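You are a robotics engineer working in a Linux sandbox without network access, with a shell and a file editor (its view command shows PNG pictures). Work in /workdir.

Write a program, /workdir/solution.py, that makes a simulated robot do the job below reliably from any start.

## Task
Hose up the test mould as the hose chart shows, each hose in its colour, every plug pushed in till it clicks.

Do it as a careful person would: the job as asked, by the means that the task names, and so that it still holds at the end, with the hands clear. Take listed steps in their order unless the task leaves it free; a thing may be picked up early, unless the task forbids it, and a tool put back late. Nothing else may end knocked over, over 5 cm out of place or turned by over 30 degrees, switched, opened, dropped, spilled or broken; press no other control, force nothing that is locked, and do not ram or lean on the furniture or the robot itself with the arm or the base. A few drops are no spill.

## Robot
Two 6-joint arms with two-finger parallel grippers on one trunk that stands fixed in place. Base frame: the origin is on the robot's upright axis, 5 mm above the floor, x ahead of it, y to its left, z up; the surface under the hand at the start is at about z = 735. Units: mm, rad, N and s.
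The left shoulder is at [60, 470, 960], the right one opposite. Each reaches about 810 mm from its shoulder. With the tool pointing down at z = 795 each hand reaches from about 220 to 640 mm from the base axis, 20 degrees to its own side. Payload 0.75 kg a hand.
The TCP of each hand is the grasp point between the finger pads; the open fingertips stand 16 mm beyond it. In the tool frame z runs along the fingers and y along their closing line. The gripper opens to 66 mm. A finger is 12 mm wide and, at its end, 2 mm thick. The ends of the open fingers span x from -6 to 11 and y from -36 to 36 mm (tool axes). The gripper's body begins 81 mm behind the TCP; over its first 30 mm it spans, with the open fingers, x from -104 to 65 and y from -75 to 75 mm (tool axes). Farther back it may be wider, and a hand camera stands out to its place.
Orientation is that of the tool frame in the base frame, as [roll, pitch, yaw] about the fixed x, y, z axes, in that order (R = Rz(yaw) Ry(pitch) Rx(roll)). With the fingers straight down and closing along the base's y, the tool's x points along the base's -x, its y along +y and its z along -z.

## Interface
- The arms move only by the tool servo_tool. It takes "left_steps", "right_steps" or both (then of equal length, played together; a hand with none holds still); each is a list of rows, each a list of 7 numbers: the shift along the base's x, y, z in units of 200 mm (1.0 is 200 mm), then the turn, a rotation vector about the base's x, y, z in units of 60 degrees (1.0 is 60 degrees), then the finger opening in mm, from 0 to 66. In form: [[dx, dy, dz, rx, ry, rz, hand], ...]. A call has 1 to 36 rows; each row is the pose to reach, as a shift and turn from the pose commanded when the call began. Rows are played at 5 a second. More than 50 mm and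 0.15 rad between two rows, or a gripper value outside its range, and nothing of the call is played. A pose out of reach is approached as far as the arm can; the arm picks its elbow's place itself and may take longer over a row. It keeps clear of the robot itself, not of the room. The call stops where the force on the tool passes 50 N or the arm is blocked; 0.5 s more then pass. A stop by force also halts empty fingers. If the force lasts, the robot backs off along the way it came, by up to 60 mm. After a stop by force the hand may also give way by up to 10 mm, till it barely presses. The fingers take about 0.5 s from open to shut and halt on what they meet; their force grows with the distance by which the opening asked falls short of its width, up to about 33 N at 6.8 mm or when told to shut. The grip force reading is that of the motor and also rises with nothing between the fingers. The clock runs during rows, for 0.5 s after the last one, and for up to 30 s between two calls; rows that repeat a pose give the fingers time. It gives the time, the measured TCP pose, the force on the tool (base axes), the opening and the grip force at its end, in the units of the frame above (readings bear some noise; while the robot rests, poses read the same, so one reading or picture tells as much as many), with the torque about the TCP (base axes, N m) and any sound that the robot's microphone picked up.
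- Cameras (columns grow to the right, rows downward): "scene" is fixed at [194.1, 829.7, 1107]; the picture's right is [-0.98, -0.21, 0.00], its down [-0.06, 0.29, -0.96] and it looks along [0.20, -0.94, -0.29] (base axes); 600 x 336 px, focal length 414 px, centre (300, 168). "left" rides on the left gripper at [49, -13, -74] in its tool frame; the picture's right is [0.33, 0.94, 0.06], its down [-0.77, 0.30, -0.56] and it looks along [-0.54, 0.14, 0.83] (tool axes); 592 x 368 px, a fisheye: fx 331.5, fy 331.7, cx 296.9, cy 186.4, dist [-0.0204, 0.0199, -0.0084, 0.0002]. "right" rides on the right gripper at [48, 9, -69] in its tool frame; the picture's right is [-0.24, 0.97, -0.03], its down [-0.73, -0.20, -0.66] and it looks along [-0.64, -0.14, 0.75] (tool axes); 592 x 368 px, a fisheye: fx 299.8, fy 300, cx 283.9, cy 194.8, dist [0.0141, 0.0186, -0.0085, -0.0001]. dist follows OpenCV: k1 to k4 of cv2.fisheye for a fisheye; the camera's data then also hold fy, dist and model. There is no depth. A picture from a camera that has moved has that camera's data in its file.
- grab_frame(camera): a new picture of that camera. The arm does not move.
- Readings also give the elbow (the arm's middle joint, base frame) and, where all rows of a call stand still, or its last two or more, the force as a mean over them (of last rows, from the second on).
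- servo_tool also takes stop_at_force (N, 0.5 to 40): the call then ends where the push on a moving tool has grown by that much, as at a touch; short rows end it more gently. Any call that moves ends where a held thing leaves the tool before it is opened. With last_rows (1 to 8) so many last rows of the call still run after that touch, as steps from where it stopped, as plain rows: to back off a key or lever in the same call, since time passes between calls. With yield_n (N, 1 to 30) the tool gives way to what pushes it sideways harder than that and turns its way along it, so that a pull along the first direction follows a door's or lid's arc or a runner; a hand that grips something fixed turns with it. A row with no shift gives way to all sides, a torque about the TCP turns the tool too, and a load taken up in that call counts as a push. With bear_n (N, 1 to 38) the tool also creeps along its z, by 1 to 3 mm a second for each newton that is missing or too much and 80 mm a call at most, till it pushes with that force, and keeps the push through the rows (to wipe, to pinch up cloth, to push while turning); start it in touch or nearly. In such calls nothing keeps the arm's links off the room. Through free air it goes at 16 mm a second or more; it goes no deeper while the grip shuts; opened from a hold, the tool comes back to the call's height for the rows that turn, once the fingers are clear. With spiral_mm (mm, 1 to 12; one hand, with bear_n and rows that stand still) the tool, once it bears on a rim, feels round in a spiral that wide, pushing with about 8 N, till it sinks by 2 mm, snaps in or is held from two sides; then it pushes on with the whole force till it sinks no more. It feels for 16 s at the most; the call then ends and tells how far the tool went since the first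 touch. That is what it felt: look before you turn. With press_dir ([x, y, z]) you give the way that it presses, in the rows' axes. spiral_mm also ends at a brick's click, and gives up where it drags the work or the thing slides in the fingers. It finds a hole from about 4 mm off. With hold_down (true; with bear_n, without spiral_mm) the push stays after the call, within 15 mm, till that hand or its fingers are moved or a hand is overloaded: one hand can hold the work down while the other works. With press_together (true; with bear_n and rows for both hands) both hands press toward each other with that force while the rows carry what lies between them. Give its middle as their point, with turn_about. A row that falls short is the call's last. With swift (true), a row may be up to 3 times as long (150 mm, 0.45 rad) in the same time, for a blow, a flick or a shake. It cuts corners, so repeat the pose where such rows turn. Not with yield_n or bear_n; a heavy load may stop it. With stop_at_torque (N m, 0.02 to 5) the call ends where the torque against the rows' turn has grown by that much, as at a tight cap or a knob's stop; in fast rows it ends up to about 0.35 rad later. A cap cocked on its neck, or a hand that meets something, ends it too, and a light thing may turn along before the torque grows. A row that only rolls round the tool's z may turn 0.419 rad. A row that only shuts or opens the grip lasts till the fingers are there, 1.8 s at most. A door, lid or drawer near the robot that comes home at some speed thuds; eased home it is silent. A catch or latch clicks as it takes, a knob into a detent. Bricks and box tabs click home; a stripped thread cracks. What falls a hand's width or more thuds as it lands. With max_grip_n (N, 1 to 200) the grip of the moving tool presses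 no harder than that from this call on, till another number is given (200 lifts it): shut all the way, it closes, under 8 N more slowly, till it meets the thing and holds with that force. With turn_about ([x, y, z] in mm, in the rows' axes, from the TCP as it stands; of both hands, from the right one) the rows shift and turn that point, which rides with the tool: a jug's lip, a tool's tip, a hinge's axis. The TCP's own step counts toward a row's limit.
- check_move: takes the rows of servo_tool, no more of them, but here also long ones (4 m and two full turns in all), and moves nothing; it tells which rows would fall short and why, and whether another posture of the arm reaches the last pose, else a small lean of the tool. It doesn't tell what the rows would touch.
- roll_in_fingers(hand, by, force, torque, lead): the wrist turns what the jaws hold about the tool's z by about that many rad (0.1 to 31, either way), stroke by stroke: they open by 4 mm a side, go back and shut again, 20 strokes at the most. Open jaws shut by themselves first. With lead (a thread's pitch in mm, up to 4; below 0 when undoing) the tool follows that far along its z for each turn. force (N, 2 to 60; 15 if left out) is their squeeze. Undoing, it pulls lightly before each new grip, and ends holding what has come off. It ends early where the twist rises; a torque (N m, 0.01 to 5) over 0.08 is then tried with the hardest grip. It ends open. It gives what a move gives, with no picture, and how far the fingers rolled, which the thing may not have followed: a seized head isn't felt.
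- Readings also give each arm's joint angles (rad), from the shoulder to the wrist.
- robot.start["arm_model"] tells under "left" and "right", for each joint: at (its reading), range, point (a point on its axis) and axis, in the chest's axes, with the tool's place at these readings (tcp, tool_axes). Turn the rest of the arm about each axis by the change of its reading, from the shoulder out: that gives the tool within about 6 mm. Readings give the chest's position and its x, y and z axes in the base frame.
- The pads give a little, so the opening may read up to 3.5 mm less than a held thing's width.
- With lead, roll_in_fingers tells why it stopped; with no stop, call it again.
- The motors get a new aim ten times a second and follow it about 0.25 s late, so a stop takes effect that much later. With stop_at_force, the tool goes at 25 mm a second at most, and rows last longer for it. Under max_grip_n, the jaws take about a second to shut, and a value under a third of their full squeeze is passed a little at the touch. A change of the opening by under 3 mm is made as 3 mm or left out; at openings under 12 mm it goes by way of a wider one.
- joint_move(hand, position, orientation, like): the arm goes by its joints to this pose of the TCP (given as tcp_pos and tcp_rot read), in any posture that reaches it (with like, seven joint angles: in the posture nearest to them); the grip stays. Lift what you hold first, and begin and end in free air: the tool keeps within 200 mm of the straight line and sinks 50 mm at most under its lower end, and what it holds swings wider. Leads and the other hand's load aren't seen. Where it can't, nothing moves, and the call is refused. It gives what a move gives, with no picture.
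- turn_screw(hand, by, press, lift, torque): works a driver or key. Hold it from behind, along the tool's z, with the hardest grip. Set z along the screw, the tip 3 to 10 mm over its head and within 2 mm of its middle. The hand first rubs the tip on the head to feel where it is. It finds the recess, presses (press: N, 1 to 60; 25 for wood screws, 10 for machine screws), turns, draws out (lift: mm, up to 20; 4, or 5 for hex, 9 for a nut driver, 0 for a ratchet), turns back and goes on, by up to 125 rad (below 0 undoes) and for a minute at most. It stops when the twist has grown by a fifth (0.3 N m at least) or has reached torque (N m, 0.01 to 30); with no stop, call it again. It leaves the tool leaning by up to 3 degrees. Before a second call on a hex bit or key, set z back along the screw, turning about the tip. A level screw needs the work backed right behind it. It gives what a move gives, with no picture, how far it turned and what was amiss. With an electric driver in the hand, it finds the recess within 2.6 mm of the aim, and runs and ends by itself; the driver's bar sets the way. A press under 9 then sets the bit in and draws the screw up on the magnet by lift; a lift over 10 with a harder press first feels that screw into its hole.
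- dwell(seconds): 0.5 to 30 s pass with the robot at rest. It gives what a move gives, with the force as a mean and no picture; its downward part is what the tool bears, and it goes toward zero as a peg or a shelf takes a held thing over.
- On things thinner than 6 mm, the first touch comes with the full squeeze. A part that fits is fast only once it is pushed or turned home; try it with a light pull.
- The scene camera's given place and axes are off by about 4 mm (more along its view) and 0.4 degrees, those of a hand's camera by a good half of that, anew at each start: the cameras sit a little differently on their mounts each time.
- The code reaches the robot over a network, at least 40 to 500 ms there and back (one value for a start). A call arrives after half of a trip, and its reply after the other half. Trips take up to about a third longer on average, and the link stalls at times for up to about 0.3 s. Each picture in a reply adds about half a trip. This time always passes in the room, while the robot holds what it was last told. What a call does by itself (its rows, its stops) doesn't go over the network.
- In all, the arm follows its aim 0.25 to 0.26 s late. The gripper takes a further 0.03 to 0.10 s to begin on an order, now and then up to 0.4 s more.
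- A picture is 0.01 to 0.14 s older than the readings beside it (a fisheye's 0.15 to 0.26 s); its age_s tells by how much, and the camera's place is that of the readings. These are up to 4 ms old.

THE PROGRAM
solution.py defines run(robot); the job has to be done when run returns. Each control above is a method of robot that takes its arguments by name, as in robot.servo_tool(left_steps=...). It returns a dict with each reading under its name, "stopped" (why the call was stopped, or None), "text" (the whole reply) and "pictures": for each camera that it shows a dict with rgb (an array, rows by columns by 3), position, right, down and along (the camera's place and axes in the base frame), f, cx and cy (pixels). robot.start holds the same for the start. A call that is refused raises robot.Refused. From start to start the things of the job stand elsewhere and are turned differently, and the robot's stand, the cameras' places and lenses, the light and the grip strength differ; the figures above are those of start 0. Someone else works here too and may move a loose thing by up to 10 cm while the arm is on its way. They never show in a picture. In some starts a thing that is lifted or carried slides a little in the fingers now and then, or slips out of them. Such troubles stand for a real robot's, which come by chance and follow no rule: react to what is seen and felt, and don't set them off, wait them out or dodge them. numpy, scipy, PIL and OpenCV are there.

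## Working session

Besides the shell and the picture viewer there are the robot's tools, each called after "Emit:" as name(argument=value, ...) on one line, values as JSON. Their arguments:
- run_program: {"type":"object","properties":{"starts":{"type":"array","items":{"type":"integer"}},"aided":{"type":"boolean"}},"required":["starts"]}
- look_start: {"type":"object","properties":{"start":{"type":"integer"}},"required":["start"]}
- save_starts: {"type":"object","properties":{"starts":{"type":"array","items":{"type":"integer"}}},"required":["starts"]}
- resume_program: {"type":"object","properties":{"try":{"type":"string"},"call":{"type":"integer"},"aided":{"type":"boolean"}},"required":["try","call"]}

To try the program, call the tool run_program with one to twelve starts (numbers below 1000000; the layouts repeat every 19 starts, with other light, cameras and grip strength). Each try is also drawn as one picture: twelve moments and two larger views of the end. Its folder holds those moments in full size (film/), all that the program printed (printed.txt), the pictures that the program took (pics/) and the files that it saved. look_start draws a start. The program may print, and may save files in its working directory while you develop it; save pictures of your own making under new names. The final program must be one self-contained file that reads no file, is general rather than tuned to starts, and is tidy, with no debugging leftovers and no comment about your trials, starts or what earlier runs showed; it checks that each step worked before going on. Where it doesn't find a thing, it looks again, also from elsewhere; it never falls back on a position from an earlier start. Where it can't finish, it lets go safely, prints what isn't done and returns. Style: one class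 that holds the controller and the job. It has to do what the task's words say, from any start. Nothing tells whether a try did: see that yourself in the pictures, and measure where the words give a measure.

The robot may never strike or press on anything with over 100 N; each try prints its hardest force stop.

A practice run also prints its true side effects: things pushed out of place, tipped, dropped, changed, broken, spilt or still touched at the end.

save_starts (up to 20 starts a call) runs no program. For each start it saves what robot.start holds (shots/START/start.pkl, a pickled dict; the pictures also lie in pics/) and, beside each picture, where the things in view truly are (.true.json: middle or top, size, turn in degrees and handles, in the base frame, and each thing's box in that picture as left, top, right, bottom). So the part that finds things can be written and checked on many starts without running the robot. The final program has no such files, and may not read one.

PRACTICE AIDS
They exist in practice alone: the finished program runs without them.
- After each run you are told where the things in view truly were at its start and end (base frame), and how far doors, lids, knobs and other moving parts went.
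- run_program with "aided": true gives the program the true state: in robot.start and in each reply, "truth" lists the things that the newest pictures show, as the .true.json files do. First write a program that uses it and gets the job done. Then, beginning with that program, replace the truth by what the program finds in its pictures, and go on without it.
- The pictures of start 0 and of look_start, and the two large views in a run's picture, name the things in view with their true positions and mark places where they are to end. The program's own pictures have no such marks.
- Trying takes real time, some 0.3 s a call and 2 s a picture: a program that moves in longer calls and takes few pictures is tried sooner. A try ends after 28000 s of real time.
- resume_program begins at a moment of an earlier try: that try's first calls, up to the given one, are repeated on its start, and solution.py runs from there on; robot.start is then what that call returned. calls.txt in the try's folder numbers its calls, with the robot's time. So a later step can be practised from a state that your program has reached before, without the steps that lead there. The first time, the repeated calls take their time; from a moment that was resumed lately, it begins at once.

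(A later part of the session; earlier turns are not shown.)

```bash
cd /workdir && cat src/40_calib.py src/50_row.py src/55_bench.py src/60_plugs.py
```

```text
    # ---------------------------------------------------------------- calibration

    def learn_fingers(self, hand, views):
        """Mask the open fingers: they stay dark and grey wherever the camera looks."""
        pictures = np.array([cv2.blur(view["rgb"], (3, 3)) for view in views])
        chroma, green = np.percentile([np.ptp(pictures, axis=3), pictures[..., 1]], 80, axis=1)
        free = cv2.medianBlur(np.uint8(chroma / np.percentile(chroma, 65) + 0.5 * green / np.percentile(green, 65) > 0.9), 7)
        self.free[hand] = cv2.erode(free, np.ones((7, 7), np.uint8))

    def learn_seat(self, hand, views):
        """Tell from the corners of the open fingertips how far the camera sits off its stated place."""
        view = views[0]
        green = np.percentile([v["rgb"] @ [-0.5, 1, 0] for v in views], 85, axis=0).astype(np.float32)
        (pos, axes), place = self.pose_at(hand, view["joints"]), self.camera(view)[0]
        x, y = np.mgrid[-8:26:0.1, 20:48:0.1]
        rays, corners = [], []
        for side in (-1, 1):
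            grid = pos + np.dstack([x, side * y, np.full_like(x, FINGER_CORNER[2])]) @ axes.T
            seen = self.sample(view, green, grid)
            corner = np.argmax(np.where(seen < np.percentile(seen, [10, 70]) @ [0.65, 0.35], x - 0.6 * y, -99))
            rays.append(unit(grid.reshape(-1, 3)[corner] - place))
            corners.append(pos + axes @ (FINGER_CORNER * [1, side, 1]) - place)
        fit = least_squares(lambda shift: (unit(corners - axes @ shift) - rays).ravel(), np.zeros(3))
        self.note('seat', hand, fit.x, np.abs(fit.fun).max())  #D
        if np.abs(fit.fun).max() < 0.006:
            self.seat[hand] += fit.x

    def find_features(self, view):
        if "rays" not in view:
            mask = cv2.erode(self.free[view["hand"]], np.ones((7, 7), np.uint8))
            grey = cv2.cvtColor(view["rgb"], cv2.COLOR_RGB2GRAY)
            spots, looks = cv2.SIFT_create(600, contrastThreshold=0.015).detectAndCompute(grey, mask)
            looks = np.zeros((0, 128), np.float32) if looks is None else looks
            view["rays"] = self.local_rays(view, np.reshape([s.pt for s in spots], (-1, 2)) - 0.25)
            view["looks"] = unit(np.sqrt(looks))

    def match(self, a, b, gate):
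        """Camera rays of the features that look alike in two views and meet within the gate."""
        (place_a, axes_a), (place_b, axes_b) = self.camera(a), self.camera(b)
        base = np.linalg.norm(place_b - place_a)
        if min(len(a["rays"]), len(b["rays"])) < 8 or base < 30:
            return np.zeros((0, 2, 3))
        rays_a, rays_b, across = a["rays"] @ axes_a.T, b["rays"] @ axes_b.T, unit(place_b - place_a)
        angle_a, angle_b = np.arccos(rays_a @ across)[:, None], np.arccos(rays_b @ across)
        meet = np.abs(unit(np.cross(across, rays_a)) @ rays_b.T) < gate
        meet &= (angle_b - angle_a > -gate) & (angle_b - angle_a < 1.3)
        apart = np.where(meet, np.sqrt(np.maximum(2 - 2 * a["looks"] @ b["looks"].T, 0)), 0.6)
        nearest, k = np.partition(apart, 1, axis=1), apart.argmin(1)
        sure = (nearest[:, 0] < 0.75 * nearest[:, 1]) & (apart.argmin(0)[k] == np.arange(len(k)))
        return np.stack([a["rays"][sure], b["rays"][k[sure]]], 1)

    def calibrate(self, views):
        """Fit the arms' errors and each view's wrist play so that the rays to shared features meet.

        Gives the number of features that bear out each view."""
        for view in views:
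            self.find_features(view)
        joints = np.array([view.setdefault("read", view["joints"]) for view in views])
        is_left = np.array([view["hand"] == "left" for view in views])
        pairs = list(itertools.combinations(range(len(views)), 2))
        spread = np.r_[ERROR_SPREAD, ERROR_SPREAD, np.full(3 * len(views), WRIST_PLAY)]

        def unpack(x):
            left, right, play = np.split(x * spread, [15, 30])
            return dict(left=left, right=right), joints + np.pad(play.reshape(-1, 3), ((0, 0), (3, 0)))

        def misses(x):
            errors, played = unpack(x)
            left, right = (self.camera_at(h, played, errors[h]) for h in HANDS)
            place = np.where(is_left[:, None], left[0], right[0])[owners]
            rays = apply(np.where(is_left[:, None, None], left[1], right[1])[owners], local)
            normals = np.cross((place[:, 1] - place[:, 0])[:, None], rays)
            return (normals[:, 0] * rays[:, 1]).sum(1) / np.sqrt((normals ** 2).sum((1, 2))) / RAY_NOISE

        x = np.r_[self.errors["left"], self.errors["right"], np.zeros(3 * len(views))] / spread
        for gate in (0.15, 0.06, 0.02):
            found = [self.match(views[m], views[n], gate) for m, n in pairs]
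            local, owners = np.concatenate(found), np.repeat(pairs, [len(f) for f in found], axis=0)
            for tolerance in np.maximum(np.geomspace(0.6, 0.06, 10) * gate / RAY_NOISE, 1.0):
                miss = misses(x)
                trust = 1 / (1 + (miss / tolerance) ** 2)
                slope = np.array([trust * (misses(x + dx) - miss) / 1e-3 for dx in 1e-3 * np.eye(len(x))])
                x -= np.linalg.solve(slope @ slope.T + tolerance ** 2 * np.eye(len(x)),
                                     slope @ (trust * miss) + tolerance ** 2 * x)
            self.errors, played = unpack(x)
            for view, q in zip(views, played):
                view["joints"] = q
        self.cal = dict(sd=np.sqrt(np.diag(np.linalg.inv(slope @ slope.T + np.eye(len(x))))) * spread, miss=np.abs(misses(x)), owners=owners, left=is_left[owners])  #D
        return np.bincount(owners[np.abs(misses(x)) < 1].ravel(), minlength=len(views))

    # ---------------------------------------------------------------- colours

    def learn_table_colour(self, hand, views):
        x, y = np.mgrid[200:460:10.0, -500:500:10.0]
        grid = np.dstack([x, y, np.full_like(x, self.table)])
        seen = [self.sample(v, v["rgb"], grid)[self.sample(v, self.free[hand], grid) > 0] for v in views]
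        self.ground[hand] = np.median(unit(np.vstack(seen) + 1.0), axis=0)

    def colours(self, view):
        """How blue, how yellow or brassy, and how red each pixel is, from 0 to 1."""
        if "colours" not in view:
            rgb = cv2.GaussianBlur(view["rgb"].astype(np.float32), (0, 0), 0.6) + 6
            hue, vivid, _ = cv2.split(cv2.cvtColor(rgb / np.float32(self.ground[view["hand"]]), cv2.COLOR_RGB2HSV))
            vivid *= 1 + ramp(rgb[..., 2], 235, 258)
            vivid = ramp(vivid, 0.14, 0.5) * ramp(np.ptp(rgb, axis=2) / rgb.max(2), 0.1, 0.3)
            view["hue"] = hue = (hue + 60) % 360 - 60
            red = ramp(hue, -42, -28) * ramp(hue, 14, 8) * ramp(rgb[..., 0] / rgb[..., 1], 1.0, 1.5)
            shares = [ramp(hue, 195, 210) * ramp(hue, 285, 265), ramp(hue, 8, 14) * ramp(hue, 75, 55), red]
            view["colours"] = np.dstack(shares) * vivid[..., None]
        return view["colours"]

    def colour_map(self, views, grid, unseen=0.0, favour=4):
        """The views' colours at an even, level grid of points, the sharpest view counting most."""
        coarse = cv2.resize(grid, None, fx=0.2, fy=0.2)
        total, weights = 1e-4 * unseen, 1e-4
        for view in views:
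            sight = self.camera(view)[0] - coarse
            sharp = 300 * sight[..., 2] / (sight ** 2).sum(-1)
            pixels, weight = (cv2.resize(np.float32(a), grid.shape[1::-1]) for a in (self.project(view, coarse), sharp ** favour))
            weight = (weight * cv2.remap(self.unhidden(view), pixels, None, cv2.INTER_NEAREST))[..., None]
            total = total + weight * cv2.remap(self.colours(view), pixels, None, cv2.INTER_LINEAR)
            weights = weights + weight
        return total / weights

    # ---------------------------------------------------------------- sockets

    def find_blocks(self, views):
        """Rough middle and heading of the row of sockets, from the blue block and the reddish one."""
        x, y = np.mgrid[380:800:5.0, -620:620:5.0]
        grid = np.dstack([x, y, np.full_like(x, self.table + SOCKET_HEIGHT)])
        blue, yellow, red = cv2.split(cv2.blur(self.colour_map(views, grid), (19, 13)))
        warm, best, found = yellow + red, 0.8, None
        for a, b in itertools.product(peaks(blue, 21, 0.3), peaks(warm, 21, 0.3)):
            span = grid[a] - grid[b]
            heading, score = np.arctan2(-span[0], span[1]), blue[a] + warm[b]
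            if 380 < np.linalg.norm(span) < 640 and abs(heading) < 0.5 and score > best:
                best, found = score, ((grid[a] + grid[b]) / 2 - 50 * level(heading), heading)
        return found

    def bore_likeness(self, view, grid, step):
        """How much the view looks like a bore with its pale rim at each point of an upright grid."""
        reach = int(8 / step)
        radius = step * np.hypot(*np.mgrid[-reach:reach + 1, -reach:reach + 1])
        bore = np.interp(radius, [3.3, 4.5, 5.7], [0, 1, 0.55]).astype(np.float32)
        pixels = self.project(view, grid).astype(np.float32)
        grey = cv2.remap(np.log(view["rgb"] @ np.float32([0.6, 0.2, 0.2]) + 20), pixels, None, cv2.INTER_LINEAR)
        free = cv2.remap(self.past_fingers(view), pixels, None, cv2.INTER_NEAREST)
        return np.pad(cv2.matchTemplate(grey, bore, cv2.TM_CCOEFF_NORMED), reach), cv2.erode(free, np.ones((reach, reach)))

    def bore_votes(self, views, corner, steps):
        """How much the views agree on a bore at each point of a box."""
        face = corner + np.moveaxis(np.indices(ROW_BOX[1:]), 0, -1) @ steps[1:]
        votes, weights = np.zeros((2, *ROW_BOX), np.float32)
        for view in views:
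            sight = face.mean(0) + ROW_BOX[0] / 2 * steps[0] - self.camera(view)[0]
            weight = np.clip(250 * (sight @ unit(steps[0])) / (sight ** 2).sum(1), 0, 1.2) ** 2
            for layer in range(ROW_BOX[0] if weight.max() > 0.25 else 0):
                likeness, free = self.bore_likeness(view, face + layer * steps[0], 1.0)
                votes[layer] += likeness * free * weight
                weights[layer] += free * weight
        return votes / (weights + 0.4)

    @staticmethod
    def row(x):
        """The sockets of a row, given as its middle, turn, slope, the mould's pitch, and the blocks' gap and pitch."""
        offsets = np.cumsum([x[5] / 2, x[5], x[5], x[6], x[7]])
        return x[:3] + np.outer(np.r_[offsets[::-1], -offsets], level(x[3] / 300 + np.pi / 2) + UP * x[4] / 300)

    def find_sockets(self, views, middle, heading):
        """Fit the row of ten sockets to the bores in the views; tells whether all are there."""
        steps = np.array([1.5 * level(heading), UP, level(heading + np.pi / 2)])
        corner = middle - ROW_BOX @ steps / 2
        votes, guesses, fits = self.bore_votes(views, corner, steps), [], []

        def support(x):
            return ndimage.map_coordinates(votes, np.linalg.solve(steps.T, (self.row(x) - corner).T), order=1)

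        bores = [corner + cell @ steps for cell in peaks(votes, (21, 15, 15), 0.2)[:30]]
        for (a, b), (m, n) in itertools.product(itertools.permutations(bores, 2), itertools.combinations(range(6), 2)):
            span = np.linalg.norm(a - b)
            if n - m >= 3 and 42 < (a - b) @ steps[2] / (n - m) < 62:
                lean = 300 * np.array([np.arctan2(b[0] - a[0], a[1] - b[1]), (a[2] - b[2]) / span])
                guesses.append(np.r_[a + (b - a) * (2.5 - m) / (n - m), lean, span / (n - m)])
        for guess in sorted(guesses, key=lambda x: -support(np.r_[x, 0, 0])[2:8].sum())[:4]:
            x = max((np.r_[guess, gap, pitch] for gap in range(75, 125) for pitch in range(46, 70)),
                    key=lambda x: support(x).sum())
            fits.append(minimize(lambda x: -support(x).sum(), x, method="Nelder-Mead",
                                 options=dict(initial_simplex=x + np.eye(9, 8))))
        if not fits:
            return False
        x = min(fits, key=lambda fit: fit.fun).x
        self.note('row', x, support(x))  #D
        if np.sort(support(x))[1] < 0.2 or support(x).mean() < 0.3:
            return False
        self.sockets, self.heading = dict(zip(SOCKETS, self.row(x))), x[3] / 300
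        self.scale = x[5] / SOCKET_PITCH
        self.table = x[2] - SOCKET_HEIGHT * self.scale
        return True
    def row_frame(self):
        """The middle of the row of sockets, and as columns the ways into them, to their left and up."""
        return (self.sockets["3"] + self.sockets["4"]) / 2, turn(self.heading * UP)

    def before_row(self, points):
        return (self.sockets["3"] - points) @ level(self.heading)

    def solids(self):
        """Lowest and highest corners, in the row's frame, of the mould, the blocks and the sockets."""
        middle, axes = self.row_frame()
        at = {name: (place - middle) @ axes for name, place in self.sockets.items()}
        boxes = [np.array(MOULD_BOX) * self.scale]
        boxes += [(at[a] + at[b]) / 2 + np.array(BLOCK_BOX) * self.scale for a, b in ("AB", "CD")]
        boxes += [at[name] + np.array(PLUGGED_BOX if name in self.filled else SOCKET_BOX) * self.scale for name in SOCKETS]
        return np.array(boxes)

    def clearance(self, points):
        """The distance from points to the nearest solid."""
        middle, axes = self.row_frame()
        local = (points - middle) @ axes
        return np.min([np.maximum(low - local, local - high).max(-1) for low, high in self.solids()], axis=0)

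    def blank(self, view, mask, corners):
        """Blank a box, given by its eight corners, in a mask of the view."""
        for face in ((0, 1, 3, 2), (4, 5, 7, 6), (1, 3, 7, 5), (0, 1, 5, 4), (2, 3, 7, 6)):
            edges = np.linspace(corners[list(face)], corners[np.roll(face, -1)], 12, axis=1)
            cv2.fillPoly(mask, [self.project(view, np.vstack(edges)).round().astype(np.int32)], 0)

    def past_fingers(self, view):
        """The pixels in which no finger is seen."""
        if view["opening"] > 60:
            return self.free[view["hand"]]
        pos, axes = self.pose_at(view["hand"], view["joints"])
        mask = np.ones(view["rgb"].shape[:2], np.uint8)
        for side in (-1, 1):
            corners = [[x, side * (view["opening"] / 2 + y), z] for z, back, front, thick in FINGER_SHAPE
                       for x in (back, front) for y in (0.15 * thick - 0.5, 1.5 * thick + 1)]
            self.blank(view, mask, pos + corners @ axes.T)
        return mask

    def unhidden(self, view):
        """The pixels in which neither a finger nor a solid is seen."""
        if not self.sockets:
            return self.past_fingers(view)
        if "unhidden" not in view:
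            middle, axes = self.row_frame()
            view["unhidden"] = self.past_fingers(view).copy()
            for box in self.solids():
                self.blank(view, view["unhidden"], middle + list(itertools.product(*box.T)) @ axes.T)
        return view["unhidden"]


    # ---------------------------------------------------------------- plugs

    def spot_plugs(self, colour, shares, grid):
        """What may be plugs of a colour in a map of the table with a point for each mm."""
        headings = np.radians(np.arange(-180, 180, 8))
        spots = 2 * np.argwhere(cv2.GaussianBlur(shares[..., colour], (0, 0), 4.5 * self.scale)[::2, ::2] > 0.64)

        def cover(share, alongs, offs):
            local = self.scale * np.add.outer(alongs, 1j * np.outer([-1, 1], offs)).ravel()
            at = (spots @ [1, 1j])[:, None, None] + np.outer(np.exp(1j * headings), local)
            return ndimage.map_coordinates(shares[..., share], [at.real, at.imag], order=0, mode="nearest").mean(-1)

        sleeve = cover(colour, [-7, 0, 8], [4.5, 6.5]) * cover(colour, [-17, -24], [1]) * (1 - 0.5 * cover(colour, [-17], [8]))
        brass = np.sqrt((cover(YELLOW, [16], [1.5, 6]) + 0.1) * (cover(YELLOW, [25, 30], [1]) + 0.1)) / 1.1
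        score = sleeve * brass * (1 - 0.4 * cover(YELLOW, [30], [9])) * (1 - 0.6 * (colour == YELLOW) * cover(YELLOW, [41], [1, 4]))
        best, heading = np.zeros((2, *grid.shape[:2]))
        best[tuple(spots.T)], heading[tuple(spots.T)] = score.max(1), headings[score.argmax(1)]
        return [Plug(colour, grid[p], heading[p], score=best[p]) for p in peaks(best, 15, 0.25)]

    def match_outline(self, view, colour, places, ways, gap):
        """How clearly the view shows the edges of a plug of this colour, for each place and way it points."""
        if "tones" not in view:
            tones = np.sqrt(cv2.GaussianBlur(view["rgb"].astype(np.float32), (0, 0), 0.8))
            view["tones"] = np.dstack([tones, self.colours(view)]).astype(np.float32)
        sight = self.camera(view)[0] - places
        across = unit(np.cross(sight, ways))
        frames = np.stack([ways, across, np.cross(ways, across)], 1)
        gap = max(gap, 1.15 * np.linalg.norm(sight[0]) / view["f"])
        inside, outside = (self.sample(view, view["tones"], places[:, None] + (self.scale * OUTLINE[:, :3] + g * OUTLINE[:, 3:6]) @ frames)
                           for g in (-gap, gap))
        fitting = np.where(OUTLINE[:, 6], 0.5 + 0.5 * inside[..., 3 + YELLOW], inside[..., 3 + colour])
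        return np.mean(fitting * np.tanh(np.linalg.norm((inside - outside)[..., :3], axis=-1) / 5), axis=1)

    def fit_plug(self, plug, views, spread, frame=BASE, size=1200):
        """The pose near the plug's that best fits the views, found by breeding the best of many guesses."""
        pos, axes = frame
        dice = np.random.default_rng(0)
        guesses = dice.normal(size=(4 * size, 5)) * spread
        for gap in np.geomspace(1.5, 0.35, 9):
            places, ways = plug.place + guesses[:, :3], direction(*(guesses[:, 3:] / LEVER + [plug.heading, plug.tilt]).T)
            scores = np.mean([self.match_outline(v, plug.colour, pos + places @ axes.T, ways @ axes.T, gap) for v in views], axis=0)
            best = guesses[np.argsort(0.002 * ((guesses / spread) ** 2).sum(1) - scores)[:size // 30]]
            a, b, c = dice.choice(best, (3, size))
            guesses = a + 0.6 * (b - c) + 0.1 * gap * dice.normal(size=(size, 5))
        return replace(plug.nudged(best.mean(0)), score=scores.max())

    def shown(self, view, plug):
        """How sharply the view shows the whole plug."""
        sight = self.camera(view)[0] - plug.place
        line = plug.place + np.outer(np.linspace(-14, 36, 12), plug.axis)
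        free = self.sample(view, self.past_fingers(view), line[None]).mean()
        return free ** 2 * np.linalg.norm(np.cross(sight, plug.axis)) / (sight @ sight)

    def sharpest(self, views, plug):
        sharpness = np.array([self.shown(view, plug) for view in views])
        return [views[n] for n in np.argsort(-sharpness)[:3] if sharpness[n] >= 0.5 * sharpness.max()]

    def occupied(self, socket, views):
        """How much of its hose's colour is seen where the sleeve of a plug in this socket would be."""
        plug = self.seated(socket)
        sleeve = plug.place + np.array([(-9, -4, 0), (-9, 4, 0), (-3, -4, 0), (-3, 4, 0)]) @ self.row_frame()[1].T
        return np.mean([self.sample(view, self.colours(view), sleeve[None])[..., plug.colour] for view in self.sharpest(views, plug)])

    def place_plug(self, spot, view, views):
        """Fit a plug that is spotted in one view to the sharpest ones, at whatever height it is."""
        sight = self.camera(view)[0] - spot.place
        heights = np.arange(0, 48, 3)
        places = spot.place + np.outer(heights, sight / sight[2])
        views = self.sharpest(views, spot)
        scores = np.mean([self.match_outline(v, spot.colour, places, np.tile(spot.axis, (len(places), 1)), 3) for v in views], axis=0)
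        plug = self.fit_plug(replace(spot, place=places[np.argmax(scores - 0.003 * heights)]), views, (2, 2, 3, 2, 1), size=300)
        return replace(plug, score=0.6 * spot.score + plug.score)

    def find_plugs(self, views, colours):
        """What may be loose plugs of these colours, the clearest first. Each view is searched: others may be blocked."""
        x, y = np.mgrid[AREA[0][0]:AREA[1][0], AREA[0][1]:AREA[1][1]]
        grid = np.dstack([x, y, np.full_like(x, self.table + PLUG_RADIUS + 1)])
        blend, spots, plugs = self.colour_map(views, grid), [], []
        for view in views:
            strip = abs(y[0] - self.camera(view)[0][1]) < 220
            shares = self.colour_map([view], grid[:, strip], blend[:, strip])
            spots += [(spot, view) for colour in colours for spot in self.spot_plugs(colour, shares, grid[:, strip])]
        for spot, view in sorted(spots, key=lambda pair: -pair[0].score):
            if sum(plug.colour == spot.colour for plug in plugs) < 12 and not any(map(spot.overlaps, plugs)):
                plugs.append(self.place_plug(spot, view, views))
        for socket in set(SOCKETS) - self.filled:
            if self.occupied(socket, views) > 0.8:
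                stuck = replace(self.seated(socket), socket="").moved(-6 * level(self.heading), np.eye(3))
                stuck = self.fit_plug(stuck, self.sharpest(views, stuck), (4, 2, 2, 1, 2), size=300)
                plugs.append(replace(stuck, score=2.5 * stuck.score))
        plugs.sort(key=lambda plug: -plug.score)
        return [plug for n, plug in enumerate(plugs) if not any(map(plug.overlaps, plugs[:n]))]
```

```bash
cd /workdir && cat src/65_hoses.py src/70_plan.py; ls runs | grep 021; ls runs/021_start55
```

```text
    # ---------------------------------------------------------------- hoses

    def map_hoses(self, views):
        """How much each colour looks like the middle of a hose, in a stack of layers over the table."""
        x, y = np.mgrid[AREA[0][0]:AREA[1][0]:CELL[0], AREA[0][1]:AREA[1][1]:CELL[1]]
        layers = []
        for z in self.table + LOWEST_LAYER + CELL[2] * np.arange(12):
            shares = self.colour_map(views, np.dstack([x, y, np.full_like(x, z)]), favour=2)
            layers.append(cv2.GaussianBlur(shares, (0, 0), 1.3) * ramp(cv2.GaussianBlur(shares, (0, 0), 7), 0.95, 0.7))
        self.hose_map = np.moveaxis(layers, (3, 0), (0, 3))

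    def hose_at(self, points):
        """The three colours' shares at points."""
        at = np.moveaxis((points - [*AREA[0], self.table + LOWEST_LAYER]) / CELL, -1, 0)
        return np.stack([ndimage.map_coordinates(layers, at, order=1, mode="nearest") for layers in self.hose_map], -1)

    def fade(self, hose):
        """Weaken a hose in the map, so that others may cross it but aren't traced along it."""
        cells = ((hose.course[:, :2] - AREA[0]) / CELL[:2]).round().astype(np.int32)
        weight = cv2.polylines(np.ones(self.hose_map.shape[1:3], np.float32), [cells[:, ::-1].copy()], False, 0.5, 6)
        self.hose_map[hose.ends[0].colour] *= weight[..., None]

    def trace(self, plug, ends):
        """Follow the hose from a plug by a beam search: the likeliest hose to each end, and last to an unseen end."""
        bends, rises = (a.ravel() for a in np.meshgrid([0, 0.06, -0.06, 0.13, -0.13, 0.25, -0.25, 0.45, -0.45], [0, 2, -2]))
        courses = (plug.place - 14 * plug.axis)[None, None]
        headings, costs = np.array([plug.heading + np.pi]), np.zeros(1)
        hoses, unseen = [Hose((plug, end), courses[0], np.inf) for end in ends], None
        for length in np.arange(5, 1.12 * HOSE_LENGTH, 5):
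            headings = headings[:, None] + bends
            places = courses[:, -1:] + np.sqrt(25 - rises ** 2)[:, None] * level(headings) + np.outer(rises, UP)
            shares, height = self.hose_at(places), places[..., 2] - self.table - HOSE_RADIUS
            seen = np.maximum(shares[..., plug.colour], 0.6 * shares.max(-1))
            costs = costs[:, None] + (1 - seen) ** 2 + 5 * bends ** 2 + 0.02 * abs(rises) + 0.0005 * abs(height) + (height < -9)
            order = np.argsort(costs, axis=None)
            coarse = 2.0 ** np.digitize(costs - costs.min(), [0.6, 1.5])       # so that weaker branches stay in the beam
            cells = ((np.dstack([places / [3, 3, 8], headings / 0.12]) / coarse[..., None]).round() @ [1e1, 1e4, 1e7, 1e10] + coarse).flat[order]
            keep = np.unravel_index(order[np.sort(np.unique(cells, return_index=True)[1])[:700]], costs.shape)
            courses = np.concatenate([courses[keep[0]], places[keep][:, None]], 1)
            headings, costs = headings[keep], costs[keep]
            if length < HOSE_LENGTH:
                end = Plug(plug.colour, courses[0, -1] + 17 * level(headings[0]) + 3 * UP, headings[0], score=-0.3)
                unseen = Hose((plug, end), courses[0], costs[0])
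            for hose, end in zip(hoses, ends if length > 0.8 * HOSE_LENGTH else []):
                gap = np.linalg.norm(courses[:, -1] - end.place + 17 * end.axis, axis=1)
                total = costs + (gap / 6) ** 2 + 5 * wrap(headings - end.heading) ** 2 + ((length - HOSE_LENGTH) / 10) ** 2
                if total.min() < hose.cost:
                    hose.course, hose.cost = courses[total.argmin()], total.min()
        return hoses + [unseen]

    def seated(self, socket):
        colour = next(COLOURS.index(name) for link, name in CHART.items() if socket in link)
        place = self.sockets[socket] - NUT_END * self.scale * level(self.heading)
        return Plug(colour, place, self.heading, score=1.0, socket=socket)

    def pair_up(self, plugs, count):
        """The likeliest hoses, count at the most, that join plugs of one colour, and whether they are beyond doubt."""
        worst, joins = WORST_HOSE * (2 if count == 1 else 1), []
        for plug in plugs[:2 * count + 1]:
            for hose in self.trace(plug, [other for other in plugs if other is not plug and not (plug.socket and other.socket)]):
                hose.cost += 8 * sum(1 - min(end.score, 1) for end in hose.ends)
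                joins += [hose] * int(hose.cost < worst)

        def total(hoses):
            shared = sum(np.sum(cKDTree(a.course[:, :2]).query(b.course[:, :2])[0] < 3) + 1e3 * len(set(a.ends) & set(b.ends))
                         for a, b in itertools.combinations(hoses, 2))
            unclaimed = sum(bool(plug.socket) for plug in plugs) - sum(len(hose.sockets) for hose in hoses)
            return sum(hose.cost - worst for hose in hoses) + 0.2 * shared + 1e3 * (len(hoses) + unclaimed > count)

        choices = sorted((c for n in range(count + 1) for c in itertools.combinations(joins, n)), key=total)
        pairings = [{frozenset(end for end in hose.ends if end.score > 0.7) for hose in choice} for choice in choices]
        lead = next((total(choice) for choice, pairs in zip(choices, pairings) if pairs != pairings[0]), np.inf) - total(choices[0])
        self.note('pairs', 'margin', round(lead, 1), [(round(h.cost, 1), *[(e.socket, e.place.round(), round(np.degrees(e.heading)), round(e.score, 2)) for e in h.ends]) for h in choices[0]])  #D
        return choices[0], lead > 2.5 and sum(map(len, pairings[0])) == 2 * count

    def find_hoses(self, views):
        """Find the hoses, plugged in or not; tells whether all of them were clearly seen from plug to plug."""
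        self.filled = {socket for socket in self.filled if self.occupied(socket, views) > 0.25}
        self.map_hoses(views)
        open_links = Counter(COLOURS.index(name) for link, name in CHART.items() if not self.filled >= set(link))
        done = [link for link in CHART if self.filled >= set(link)]
        plugs = [self.seated(socket) for socket in sorted(self.filled.difference(*done))] + self.find_plugs(views, open_links)
        self.hoses = [self.trace(self.seated(a), [self.seated(b)])[0] for a, b in done]
        self.note('done', [(link, round(h.cost, 1)) for link, h in zip(done, self.hoses)], {s: round(float(self.occupied(s, views)), 2) for s in SOCKETS})  #D
        for hose, link in zip(self.hoses, done):
            if hose.cost > 2 * WORST_HOSE:
                hose.course = self.final_course(link)
            self.fade(hose)
        found = [self.pair_up([plug for plug in plugs if plug.colour == colour], count) for colour, count in open_links.items()]
        self.hoses += [hose for hoses, _ in found for hose in hoses]
        return all(sure for _, sure in found)
    # ---------------------------------------------------------------- planning

    def hand_clearance(self, pos, axes, opening):
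        """The least distance between the solids and the gripper at a pose."""
        points = [[x, side * (opening / 2 + y), z] for side in (-1, 1) for z, back, front, thick in np.linspace(*FINGER_SHAPE, 9)
                  for x in (back, front) for y in (0, thick / 2, thick)]
        points += [[x, y, -81] for x in (-104, -20, 65) for y in (-75, 0, 75)]
        return self.clearance(pos[..., None, :] + np.array(points) @ np.swapaxes(axes, -1, -2)).min(-1)

    def strain(self, hand, pos, axes, opening):
        """Near zero for an easy pose, 10 or more for one that can't be taken."""
        room = self.room(hand, pos, axes)
        return 1.5 * ramp(room, 0.3, 0.05) + 20 * ramp(room, 0.05, -0.03) + 20 * ramp(self.hand_clearance(pos, axes, opening), 5, -1)

    def insertion(self, hand, socket, tip, pitch):
        """The least strained pose that has the tip, given in the tool frame, at the socket's face."""
        rolls = np.radians(np.arange(-50, 51, 5))
        axes = tool_axes(np.full_like(rolls, self.heading), np.full_like(rolls, pitch), rolls)
        pos = self.sockets[socket] - axes @ tip
        strain = np.maximum(self.strain(hand, pos + 14 * level(self.heading), axes, 26),
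                            self.strain(hand, pos - 30 * level(self.heading) + 30 * UP, axes, 26)) + 2.5 * rolls ** 2
        best = strain.argmin()
        return pos[best], axes[best], strain[best]

    def grasp_strain(self, hand, plug, pitch):
        axes = tool_axes(plug.heading, pitch)
        pos = plug.place - axes @ HOLD
        return self.strain(hand, pos + np.outer([0, 25, 50], self.way_out(axes)), np.array(3 * [axes]), 28).max()

    @staticmethod
    def way_out(axes):
        return unit(UP - axes[:, 2])

    def obstacles(self, hose, place):
        """The points of all hoses but for this hose's own piece round a place."""
        own = hose.points
        far = abs(np.arange(len(own)) - np.linalg.norm(own - place, axis=1).argmin()) > 15
        return np.vstack([own[far]] + [other.points for other in self.hoses if other is not hose])

    def hindrance(self, places, points):
        """How much hoses through these points are in the way of the fingers at each place, from 0 to 2."""
        apart = np.linalg.norm(places[:, None, :2] - points[:, :2], axis=-1)
        high = ramp(points[:, 2] - self.table, 12, 35)
        return ((1 + high * ramp(self.before_row(points), 90, 45)) * ramp(apart, 26 + 28 * high, 10)).max(1, initial=0)

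    def is_raised(self, points):
        return np.median(points[:, 2]) > self.table + 20

    def entangles(self, place, socket, points):
        """Would a plug from this place be taken from under a hose's bow and over its side, winding the two together?"""
        x, y, _ = (points - place).T
        way = np.linspace(place, self.sockets[socket] - 70 * level(self.heading), 40)
        return abs(wrap(np.diff(np.arctan2(y, x))).sum()) > np.pi and cKDTree(points[:, :2]).query(way[:, :2])[0].min() < 8

    def trouble(self, place, socket, points):
        """How much a hose through these points is in the way of taking a plug from a place to its socket."""
        return self.hindrance(place[None], points)[0] + self.entangles(place, socket, points) * (2.2 if self.is_raised(points) else 0.6)

    def gaps(self, plug, radius, points):
        """How far from the axis the right and the left finger can come down between the hoses round about."""
        along, left, up = ((points - plug.place) @ turn(plug.heading * UP)).T
        beside = left[(abs(along + 2) < 12) & (up < 12) & (abs(left) > radius + 2)]
        edges = np.array([np.min(side * beside, where=side * beside > 0, initial=np.inf) for side in (-1, 1)])
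        return np.clip((edges - HOSE_RADIUS + radius - 2) / 2, radius + 1.5, radius + 7)

    def sidestep(self, plug, axes, points):
        """The shifts along and across a plug at which fingers and plug pass the hoses overhead without catching one."""
        way, frame = self.way_out(axes), turn(plug.heading * UP)
        shifts = np.array(list(itertools.product(range(-60, 21, 5), range(-45, 46, 5), [0])))
        over = points[points[:, 2] > plug.place[2] + 6] - plug.place
        along, left, _ = np.moveaxis((over - np.outer(over[:, 2] / way[2], way)) @ frame - shifts[:, None], -1, 0)
        off_fingers, off_nipple = np.maximum(abs(along + 2) - 8, abs(left) - 17), np.maximum(abs(along - 17) - 17, abs(left) - 7)
        caught = ramp(np.minimum(off_fingers, off_nipple), HOSE_RADIUS + 7, 0).max(-1, initial=0)
        places = plug.place + shifts @ frame.T + np.outer([20, 35, 55], way)[:, None]
        clear = np.minimum(self.hand_clearance(places - axes @ HOLD, axes, 30), self.clearance(places + NIPPLE_END * plug.axis) - 4)
        cost = np.linalg.norm(shifts, axis=1) / 40 + 3 * caught + 5 * ramp(clear.min(0), 6, 0)
        return (frame * shifts[cost.argmin()]).T[:2]

    def is_penned(self, step, place):
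        return any(self.entangles(place, step.socket, hose.points) for hose in self.hoses if len(hose.sockets) == 2)

    def unhandiness(self, step, spots):
        """How ill spots on the table suit the plug of a step."""
        best = self.sockets[step.socket] - 90 * level(self.heading)
        return (3 * self.hindrance(spots, self.obstacles(step.hose, step.plug.place)) + [4 * self.is_penned(step, spot) for spot in spots]
                + 4 * ramp(self.before_row(spots), 70, 10) + np.linalg.norm((spots - best)[:, :2], axis=1) / 80)

    def free_spot(self, step, held):
        """The tool pose that lays the held plug down handy for its socket."""
        back, left, swing = np.array(list(itertools.product((70, 90, 110, 130), range(-80, 81, 20), (-0.5, 0, 0.5)))).T
        spots = self.sockets[step.socket] + np.column_stack([-back, left, 0 * left]) @ self.row_frame()[1].T
        spots[:, 2] = self.table + PLUG_RADIUS
        axes = tool_axes(self.heading + swing, np.clip(held.tilt, 0, 0.8))
        pos = spots - axes @ HOLD
        cost = self.strain(step.hand, pos, axes, 30) + self.unhandiness(step, spots)
        best = np.argmin(cost + abs(swing))
        return pos[best], axes[best]

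    def hose_hold(self, step):
        """The hand, the piece of hose (as a plug) and the pitch by which a plug is best dragged."""
        course = step.hose.course[::1 if step.plug is step.hose.ends[0] else -1]
        choices = []
        for n, flip, hand, pitch in itertools.product(range(3, 28, 3), (0, np.pi), HANDS, (0.0, 0.4)):
            x, y, _ = course[n - 2] - course[n + 2]
            hold = replace(step.plug, place=np.r_[course[n, :2], self.table + PLUG_RADIUS], heading=np.arctan2(y, x) + flip, tilt=0.0)
            crowd = self.hindrance(hold.place[None], self.obstacles(step.hose, course[n]))[0]
            choices.append((self.grasp_strain(hand, hold, pitch) + 4 * crowd + n / 10 + pitch, hand, hold, pitch))
        return min(choices, key=lambda choice: choice[0])[1:]

    def best_drag(self, step, hand, pos, axes):
        """The shift along the table, of the tool at this pose, that leaves the plug most handy."""
        shifts = np.vstack([length * level(np.radians(np.arange(0, 360, 20))) for length in (35, 60, 90, 120)])
        points = self.obstacles(step.hose, step.plug.place)
        raised = points[points[:, 2] > self.table + 15]
        cost = self.unhandiness(step, step.plug.place + shifts) + self.strain(hand, pos + shifts, axes, 30)
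        cost += self.hindrance(pos + shifts / 2, raised) + self.hindrance(pos + shifts, raised) + 3 * ramp(shifts @ step.plug.axis, -15, 30)
        for end, course in zip(step.hose.ends, (step.hose.course, step.hose.course[::-1])):
            if end.socket:                                           # the hose is not to be pulled taut
                tether = 5 * np.linalg.norm(course - pos, axis=1).argmin()
                cost += 15 * ramp(np.linalg.norm(pos + shifts - course[0], axis=1), tether - 45, tether + 15)
        return shifts[cost.argmin()]

    # ---------------------------------------------------------------- the order of work

    def step_for(self, hose, plug, socket):
        """The least strained way to put a plug into a socket."""
        choices = []
        for hand, pitch in itertools.product(HANDS, np.radians(np.arange(5, 46, 5))):
            tip = HOLD + (NIPPLE_END * self.scale + 2) * np.array([-np.cos(pitch), 0, np.sin(pitch)])
            strain = self.grasp_strain(hand, plug, pitch) + self.insertion(hand, socket, tip, pitch)[2] + 6 * (pitch - 0.3) ** 2
            choices.append(Step(hose, plug, socket, hand, pitch, strain))
        return min(choices, key=lambda step: step.strain)

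    def final_course(self, link):
        """The bow in which a hose will stand out from its two sockets."""
        a, b = (self.sockets[socket] for socket in link)
        t = np.linspace(0, 1, 100)[:, None]
        depth = np.sqrt(HOSE_LENGTH ** 2 - (a - b) @ (a - b)) * 2 * t * (1 - t)
        return a + (b - a) * t ** 2 * (3 - 2 * t) - (32 + depth) * level(self.heading) - 0.1 * depth * UP

    def slide(self, plug, first, second):
        """How the stiff hose slides a loose plug, bound for the second socket, as its other end goes into the first.

        Gives the last part of that way, and how far the plug is pushed (below zero: pulled)."""
        side = unit(self.sockets[second] - self.sockets[first])
        offset = (plug.place - self.sockets[first]) @ side
        offsets = np.linspace(np.clip(offset, 25, 260), np.clip(offset, *REST_SPAN), 12)
        way = self.sockets[first] + np.outer(offsets, side) - np.outer(np.interp(offsets, REST_SPAN, [50, 100]), level(self.heading))
        return way, offsets[-1] - offset

    def openings(self, hose, link, shapes):
        """The steps with which a hose can be begun for a link, each with its cost and what each other hose adds to that."""
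        swept = np.cross(hose.course[:-1] - hose.course[0], hose.course[1:] - hose.course[0])[:, 2].sum()
        sockets = link if swept > 0 else link[::-1]                  # so that the bow is not turned over
        if any(end.socket not in ("", socket) for end, socket in zip(hose.ends, sockets)):
            sockets = sockets[::-1]
        for (plug, other), (first, second) in ((hose.ends, sockets), (hose.ends[::-1], sockets[::-1])):
            if plug.socket:
                continue
            step = self.step_for(hose, plug, first)
            cost = 2 * ramp(step.strain, 3, 10) + ramp(plug.score, 0.8, 0)
            added = {key: self.trouble(plug.place, first, points) for key, points in shapes.items()}
            if not other.socket:
                way, pushed = self.slide(other, first, second)
                cost += 0.8 * ramp(pushed, 40, 200) + abs(pushed) / 1000
                for key, points in shapes.items():
                    snag = self.hindrance(way, points).max() * (1 if self.is_raised(points) else 0.3)
                    added[key] += self.trouble(way[-1], second, points) + snag * np.interp(pushed, [-80, -20, 20, 80], [0.5, 0, 0, 1.2])
            yield step, cost, added

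    def plan(self):
        """The first step of that order of the hoses in which they are least in one another's way, or None."""
        todo = [hose for hose in self.hoses if len(hose.sockets) < 2]
        links = [[link for link, name in CHART.items() if name == COLOURS[hose.ends[0].colour] and self.filled & set(link) == hose.sockets]
                 for hose in todo]
        shapes = {**{hose: hose.points for hose in self.hoses}, **{link: self.final_course(link) for link in CHART}}
        ways = {(hose, link): list(self.openings(hose, link, shapes)) for hose, own in zip(todo, links) for link in own}
        ranks, begun = {}, {hose.ends[0].colour for hose in todo if hose.sockets}
        for chosen in (chosen for chosen in itertools.product(*links) if len(set(chosen)) == len(chosen) > 0):
            for order in itertools.permutations(zip(todo, chosen)):
                present, costs = set(self.hoses), []
                for hose, link in order:
                    present.remove(hose)
                    costs.append({step: cost + sum(added[key] for key in present) for step, cost, added in ways[hose, link]})
                    present.add(link)
                rest = 0.9 * sum(min(later.values()) for later in costs[1:])
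                for step, cost in costs[0].items():
                    fresh = 0 if step.hose.sockets else 0.9 + (step.plug.colour in begun)
                    rank = cost + rest + fresh + 0.4 * self.failures[step.socket]
                    ranks[step] = min(rank, ranks.get(step, np.inf))
        self.note('plan', [(s.socket, s.hand[0], round(np.degrees(s.pitch)), round(s.strain, 1), round(ranks[s], 2)) for s in sorted(ranks, key=ranks.get)])  #D
        return min(ranks, key=ranks.get, default=None)
021_start39
021_start43
021_start46
021_start47
021_start48
021_start49
021_start51
021_start55
021_start56
calls.pkl
calls.txt
film
film.png
log.txt
pics
printed.txt
solution.py
state.pkl
```

View /workdir/runs/021_start55/film.png

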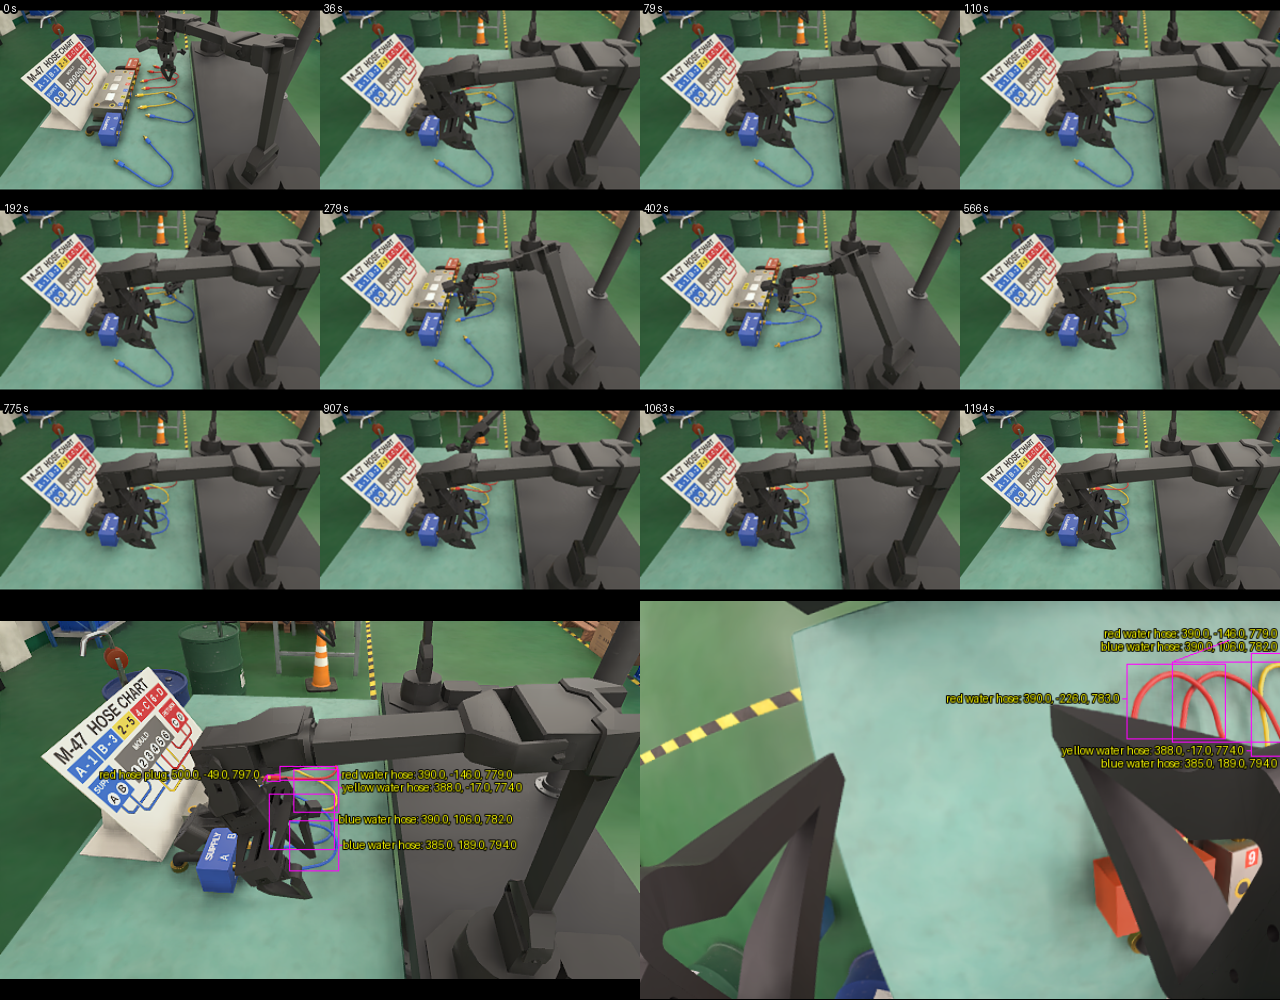

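```bash
cd /workdir && python3 dev/lg.py 021_start56 -v | cut -c1-260 | awk '/STEP/{n++} n==2||n==3' | head -80; ls runs/021_start43 runs/021_start46
```

```text
runs/021_start43:
calls.pkl
log.txt
pics
printed.txt
solution.py
state.pkl

runs/021_start46:
calls.pkl
log.txt
pics
printed.txt
solution.py
state.pkl
```

```bash
cd /workdir && grep -n "pushed False 23" runs/021_start56/log.txt; n=$(grep -n "pushed False 23" runs/021_start56/log.txt | head -1 | cut -d: -f1); sed -n "$((n-26)),$((n+45))p" runs/021_start56/log.txt | cut -c1-230
```

```text
94:[201 480] pushed False 23 [25.4  0.7  5.6]
[177 408] pairs margin 9.9 [(5.7, ('', array([ 437., -178.,  757.]), 10, 1.08), ('', array([ 465., -274.,  759.]), 11, 1.09)), (11.5, ('', array([391., -98., 758.]), -31, 1.08), ('', array([439.,   6., 756.]), -23, 1.06))]
[177 408] plan [('6', 'r', 20, 0.1, 3.18), ('B', 'l', 15, 0.0, 3.22), ('C', 'r', 15, 0.0, 3.42), ('4', 'l', 25, 0.1, 3.42), ('D', 'r', 15, 0.0, 3.46), ('2', 'l', 15, 0.0, 4.21), ('D', 'r', 15, 0.0, 4.88), ('5', 'l', 25, 0.5, 4.98)
[177 408] STEP 6 right 20 [ 437. -178.  757.] 10
[178 424] VIEW hover
[179 424] sight [-1.  1.  1.] [-0. -2.] 11 0.49
[181 429] trim [-1.  -0.8 -0.9] [-0.2 -0.2  0.2] [ 3.5 13.  10.   2.   2.   4. ]
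[182 431] trim [ 0.7 -0.2 -0.1] [-0.1 -0.   0.4] [ 3.5 13.  10.   2.   2.   4. ]
[183 434] down [0.7 1.  1.1] [-8. -6. 11.] 30 side 0 0
[184 436] grip 16.8 0.959 [6.5 0.  9.1] 20.7
[187 452] VIEW bore [6.46, 0.0, 9.07] 0.3621 2
[188 452] inspect 16.8 [3.6 0.6 0.2] [-0.5  0.7] 0.5
[188 452] bore [ 0.   0.  -0.2] 0.81
[188 452] aim [-0.6 -0.4]
[189 455]   step -16 [-15.   -1.8   0.1] [-7. -8.  1.]
[190 457]   step -9 [-11.    2.7  -0.6] [-8. -7.  1.]
[191 459]   step -4 [-3.9  0.7  0.3] [-8. -8.  1.]
[192 461]   step 0 [ 0.1 -0.6 -0.7] [-9. -7.  1.]
[193 462]   step 2 [ 1.7  0.8 -0.1] [-8. -8.  1.]
[194 464]   step 4 [ 3.1  1.2 -0.2] [-7. -4.  0.]
[195 467]   lean 3 [4.4 1.1 0.2] [-0.  -0.2  0.2] [-11.  -7.   1.] 16.8
[196 469]   lean 6 [7.3 1.  0.1] [-0.2 -0.4  0.2] [-11.  -6.  -0.] 16.8
[197 471]   lean 9 [ 8.6  1.2 -0. ] [-0.4 -0.3  0.2] [-17.  -8.  -0.] 16.8
[198 473]   lean 12 [ 9.6  1.1 -0.2] [-0.5 -0.2  0.4] [-17.  -4.   1.] 16.8
[199 476]   lean 15 [11.1  1.2 -0.1] [-0.5 -0.1  0.3] [-23.  -6.  -0.] 16.8
[200 478]   lean 19 [16.6  1.   2.3] [-0.2 -0.8  0.3] [-22.  -5.  -1.] 16.8
[201 480]   lean 23 [25.4  0.7  5.6] [-0.2 -0.9  0. ] [-23.  -2.  -3.] 16.8
[201 480] pushed False 23 [25.4  0.7  5.6]
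[203]   >> ['stopped in row 6 (right hand): the held thing left the tool; the commanded pose is now the measured one']
[225 527] done [('A1', 10.7)] {'A': 1.0, 'B': 0.0, '1': 0.97, '2': 0.0, '3': 0.0, '4': 0.0, '5': 0.0, '6': 1.0, 'C': 0.0, 'D': 0.0}
[225 527] pairs margin 10.1 [(13.3, ('', array([375., 157., 752.]), 9, 1.08), ('', array([394.,  60., 753.]), 10, 1.14))]
[225 527] pairs margin 9.2 [(19.0, ('', array([386.,  33., 753.]), 10, 1.23), ('', array([375., 132., 753.]), 10, 1.21))]
[225 527] pairs margin 8.6 [(8.3, ('', array([506., -53., 791.]), 3, 1.28), ('', array([ 448., -226.,  759.]), -34, 1.07)), (12.0, ('', array([439.,   7., 753.]), -23, 1.06), ('', array([392., -96., 756.]), -30, 1.03))]
[225 527] plan [('B', 'l', 15, 0.0, 2.72), ('C', 'r', 15, 0.0, 2.85), ('D', 'r', 15, 0.0, 3.2), ('4', 'l', 25, 0.1, 3.42), ('6', 'r', 25, 0.2, 3.6), ('2', 'l', 15, 0.0, 3.62), ('5', 'l', 25, 0.5, 4.51), ('D', 'r', 15, 0.0, 4.86), 
[225 527] STEP B left 15 [375. 157. 752.] 9
[226 542] VIEW hover
[227 542] sight [-0. -1.  3.] [ 0. -2.] 8 0.56
[229 548] trim [-0.4 -0.1  0.1] [-0.3  0.  -0.2] [ 5.2 11.1  6.4  2.   2.   4. ]
[230 551] down [0.  0.3 0.2] [-7.  6. 11.] 26 side 0 0
[231 552] grip 16.8 0.959 [4.1 0.  8.9] 15.4
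[234 570] VIEW bore [4.1, 0.0, 8.88] 0.2681 0
[235 570] inspect 16.8 [ 2.2  1.3 -1.4] [-0.7  0.4] 0.53
[235 570] bore [ 0.   0.  -0.5] 0.8
[235 570] aim [ 0.6 -0.4]
[236 573]   step -16 [-15.6  -0.   -1.6] [-7.  2.  1.]
[237 575]   step -9 [-8.9  0.5  0.4] [-6.  3.  1.]
[238 577]   step -4 [-4.7 -0.8 -0.1] [-7.  2.  0.]
[239 579]   step 0 [-0.1  0.1  0.1] [-6.  2. -0.]
[240 581]   step 2 [ 2.2  0.3 -0.6] [-6.  2.  2.]
[241 583]   step 4 [ 2.8  0.6 -0.6] [-7.  3.  3.]
[242 585]   lean 3 [5.3 0.6 0.1] [ 0.1 -0.2 -0.1] [-7.  2.  2.] 16.8
[243 588]   lean 6 [ 7.5  0.7 -0.2] [ 0.2 -0.1  0.1] [-11.   2.  -0.] 16.8
[244 590]   lean 9 [ 9.   0.9 -0.4] [ 0.2  0.  -0.1] [-17.   3.   1.] 16.8
[245 592]   lean 12 [11.7  0.9  0.3] [ 0.4 -0.3 -0.1] [-15.   1.   1.] 16.8
[246]   >> ['heard: snap']
[246 594]   lean 15 [14.6  1.   0.5] [ 0.3 -0.3 -0.2] [-18.   3.  -1.] 16.8
[246 594] pushed True 15 [14.6  1.   0.5]
[269 640] done [('A1', 20.1)] {'A': 1.0, 'B': 1.0, '1': 1.0, '2': 0.0, '3': 0.0, '4': 0.0, '5': 0.0, '6': 1.0, 'C': 0.0, 'D': 0.0}
[269 640] pairs margin 9.8 [(7.7, ('B', array([492., 301., 792.]), 3, 1.0), ('', array([383.,  81., 758.]), -55, 1.05))]
[269 640] pairs margin 9.4 [(5.8, ('', array([376., 132., 751.]), 9, 0.9), ('', array([387.,  34., 755.]), 11, 1.21))]
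[269 640] pairs margin 9.7 [(8.4, ('', array([506., -53., 792.]), 6, 1.39), ('', array([ 448., -227.,  758.]), -34, 1.07)), (11.8, ('', array([439.,   6., 757.]), -23, 1.06), ('', array([391., -98., 759.]), -31, 1.08))]
[269 640] plan [('3', 'l', 15, 0.0, 1.39), ('C', 'r', 15, 0.0, 1.89), ('D', 'r', 15, 0.0, 2.39), ('2', 'l', 15, 0.0, 2.39), ('4', 'l', 25, 0.1, 2.5), ('6', 'r', 25, 0.2, 2.79), ('5', 'l', 25, 0.5, 2.93), ('D', 'r', 15, 0.0, 4.01),
[269 640] STEP 3 left 15 [383.  81. 758.] -55
[270 659] VIEW hover
[271 659] sight [-0.  1.  1.] [ 1. -8.] 12 0.53
[273 664] trim [ 1.1 -0.2  2.1] [-0.6 -0.4  0.3] [ 5.2 11.1  6.4  2.   2.   4. ]
[274 666] trim [-0.5  1.4 -1.6] [ 0.5  0.5 -0.3] [ 5.2 11.1  4.8  2.   2.   4. ]
[275 668] trim [ 2.5 -0.6 -0.7] [-0.1 -0.4  0.4] [ 5.2 12.1  6.   2.   2.   4. ]
[276 670] trim [-1.1  1.   0.6] [ 0.2 -0.   0.1] [ 5.2 12.1  6.   2.   2.   4. ]
[278 675] down [ 0.3 -0.1  0.1] [-8.  7.  7.] 30 side 0 0
[279 677] grip 14.4 0.959 [5.3 0.  8.7] 15.7
[282 690] VIEW bore [5.28, 0.0, 8.66] 0.2745 0
[283 690] inspect 14.4 [1.9 0.  6.8] [ 1.7 -1.5] 0.51
```

```bash
cd /workdir && awk '$1>=490 && $1<=530' runs/021_start48/log.txt | cut -c1-230; tail -5 runs/021_start43/log.txt | cut -c1-200; tail -5 runs/021_start46/log.txt | cut -c1-200; cat runs/021_start43/printed.txt runs/021_start46/printed.txt
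```

```text
[151 370]   lean 12 [ 9.4 -1.7 -0.7] [ 0.4 -0.3 -0.4] [-20.   7.   3.] 16.4
[152 372]   lean 15 [10.1 -1.8 -0.8] [ 0.5 -0.  -0.5] [-21.   7.   3.] 16.4
[153]   >> ['heard: snap']
[153 375]   lean 19 [13.2 -2.  -0.6] [ 0.4 -0.3 -0.4] [-23.   4.   1.] 16.4
[153 375] pushed True 19 [13.2 -2.  -0.6]
[157 343]   lean 12 [ 9.2 -0.5 -0.6] [ 0.4  0.1 -0.5] [-22.   8.   2.] 15.1
[158 345]   lean 15 [11.8 -0.2 -0.3] [ 0.4  0.1 -0.3] [-25.   7.   2.] 15.1
[159]   >> ['heard: snap']
[159 347]   lean 19 [14.  -0.2 -0.7] [ 0.4  0.  -0.2] [-24.   2.   2.] 15.1
[159 347] pushed True 19 [14.  -0.2 -0.7]
```

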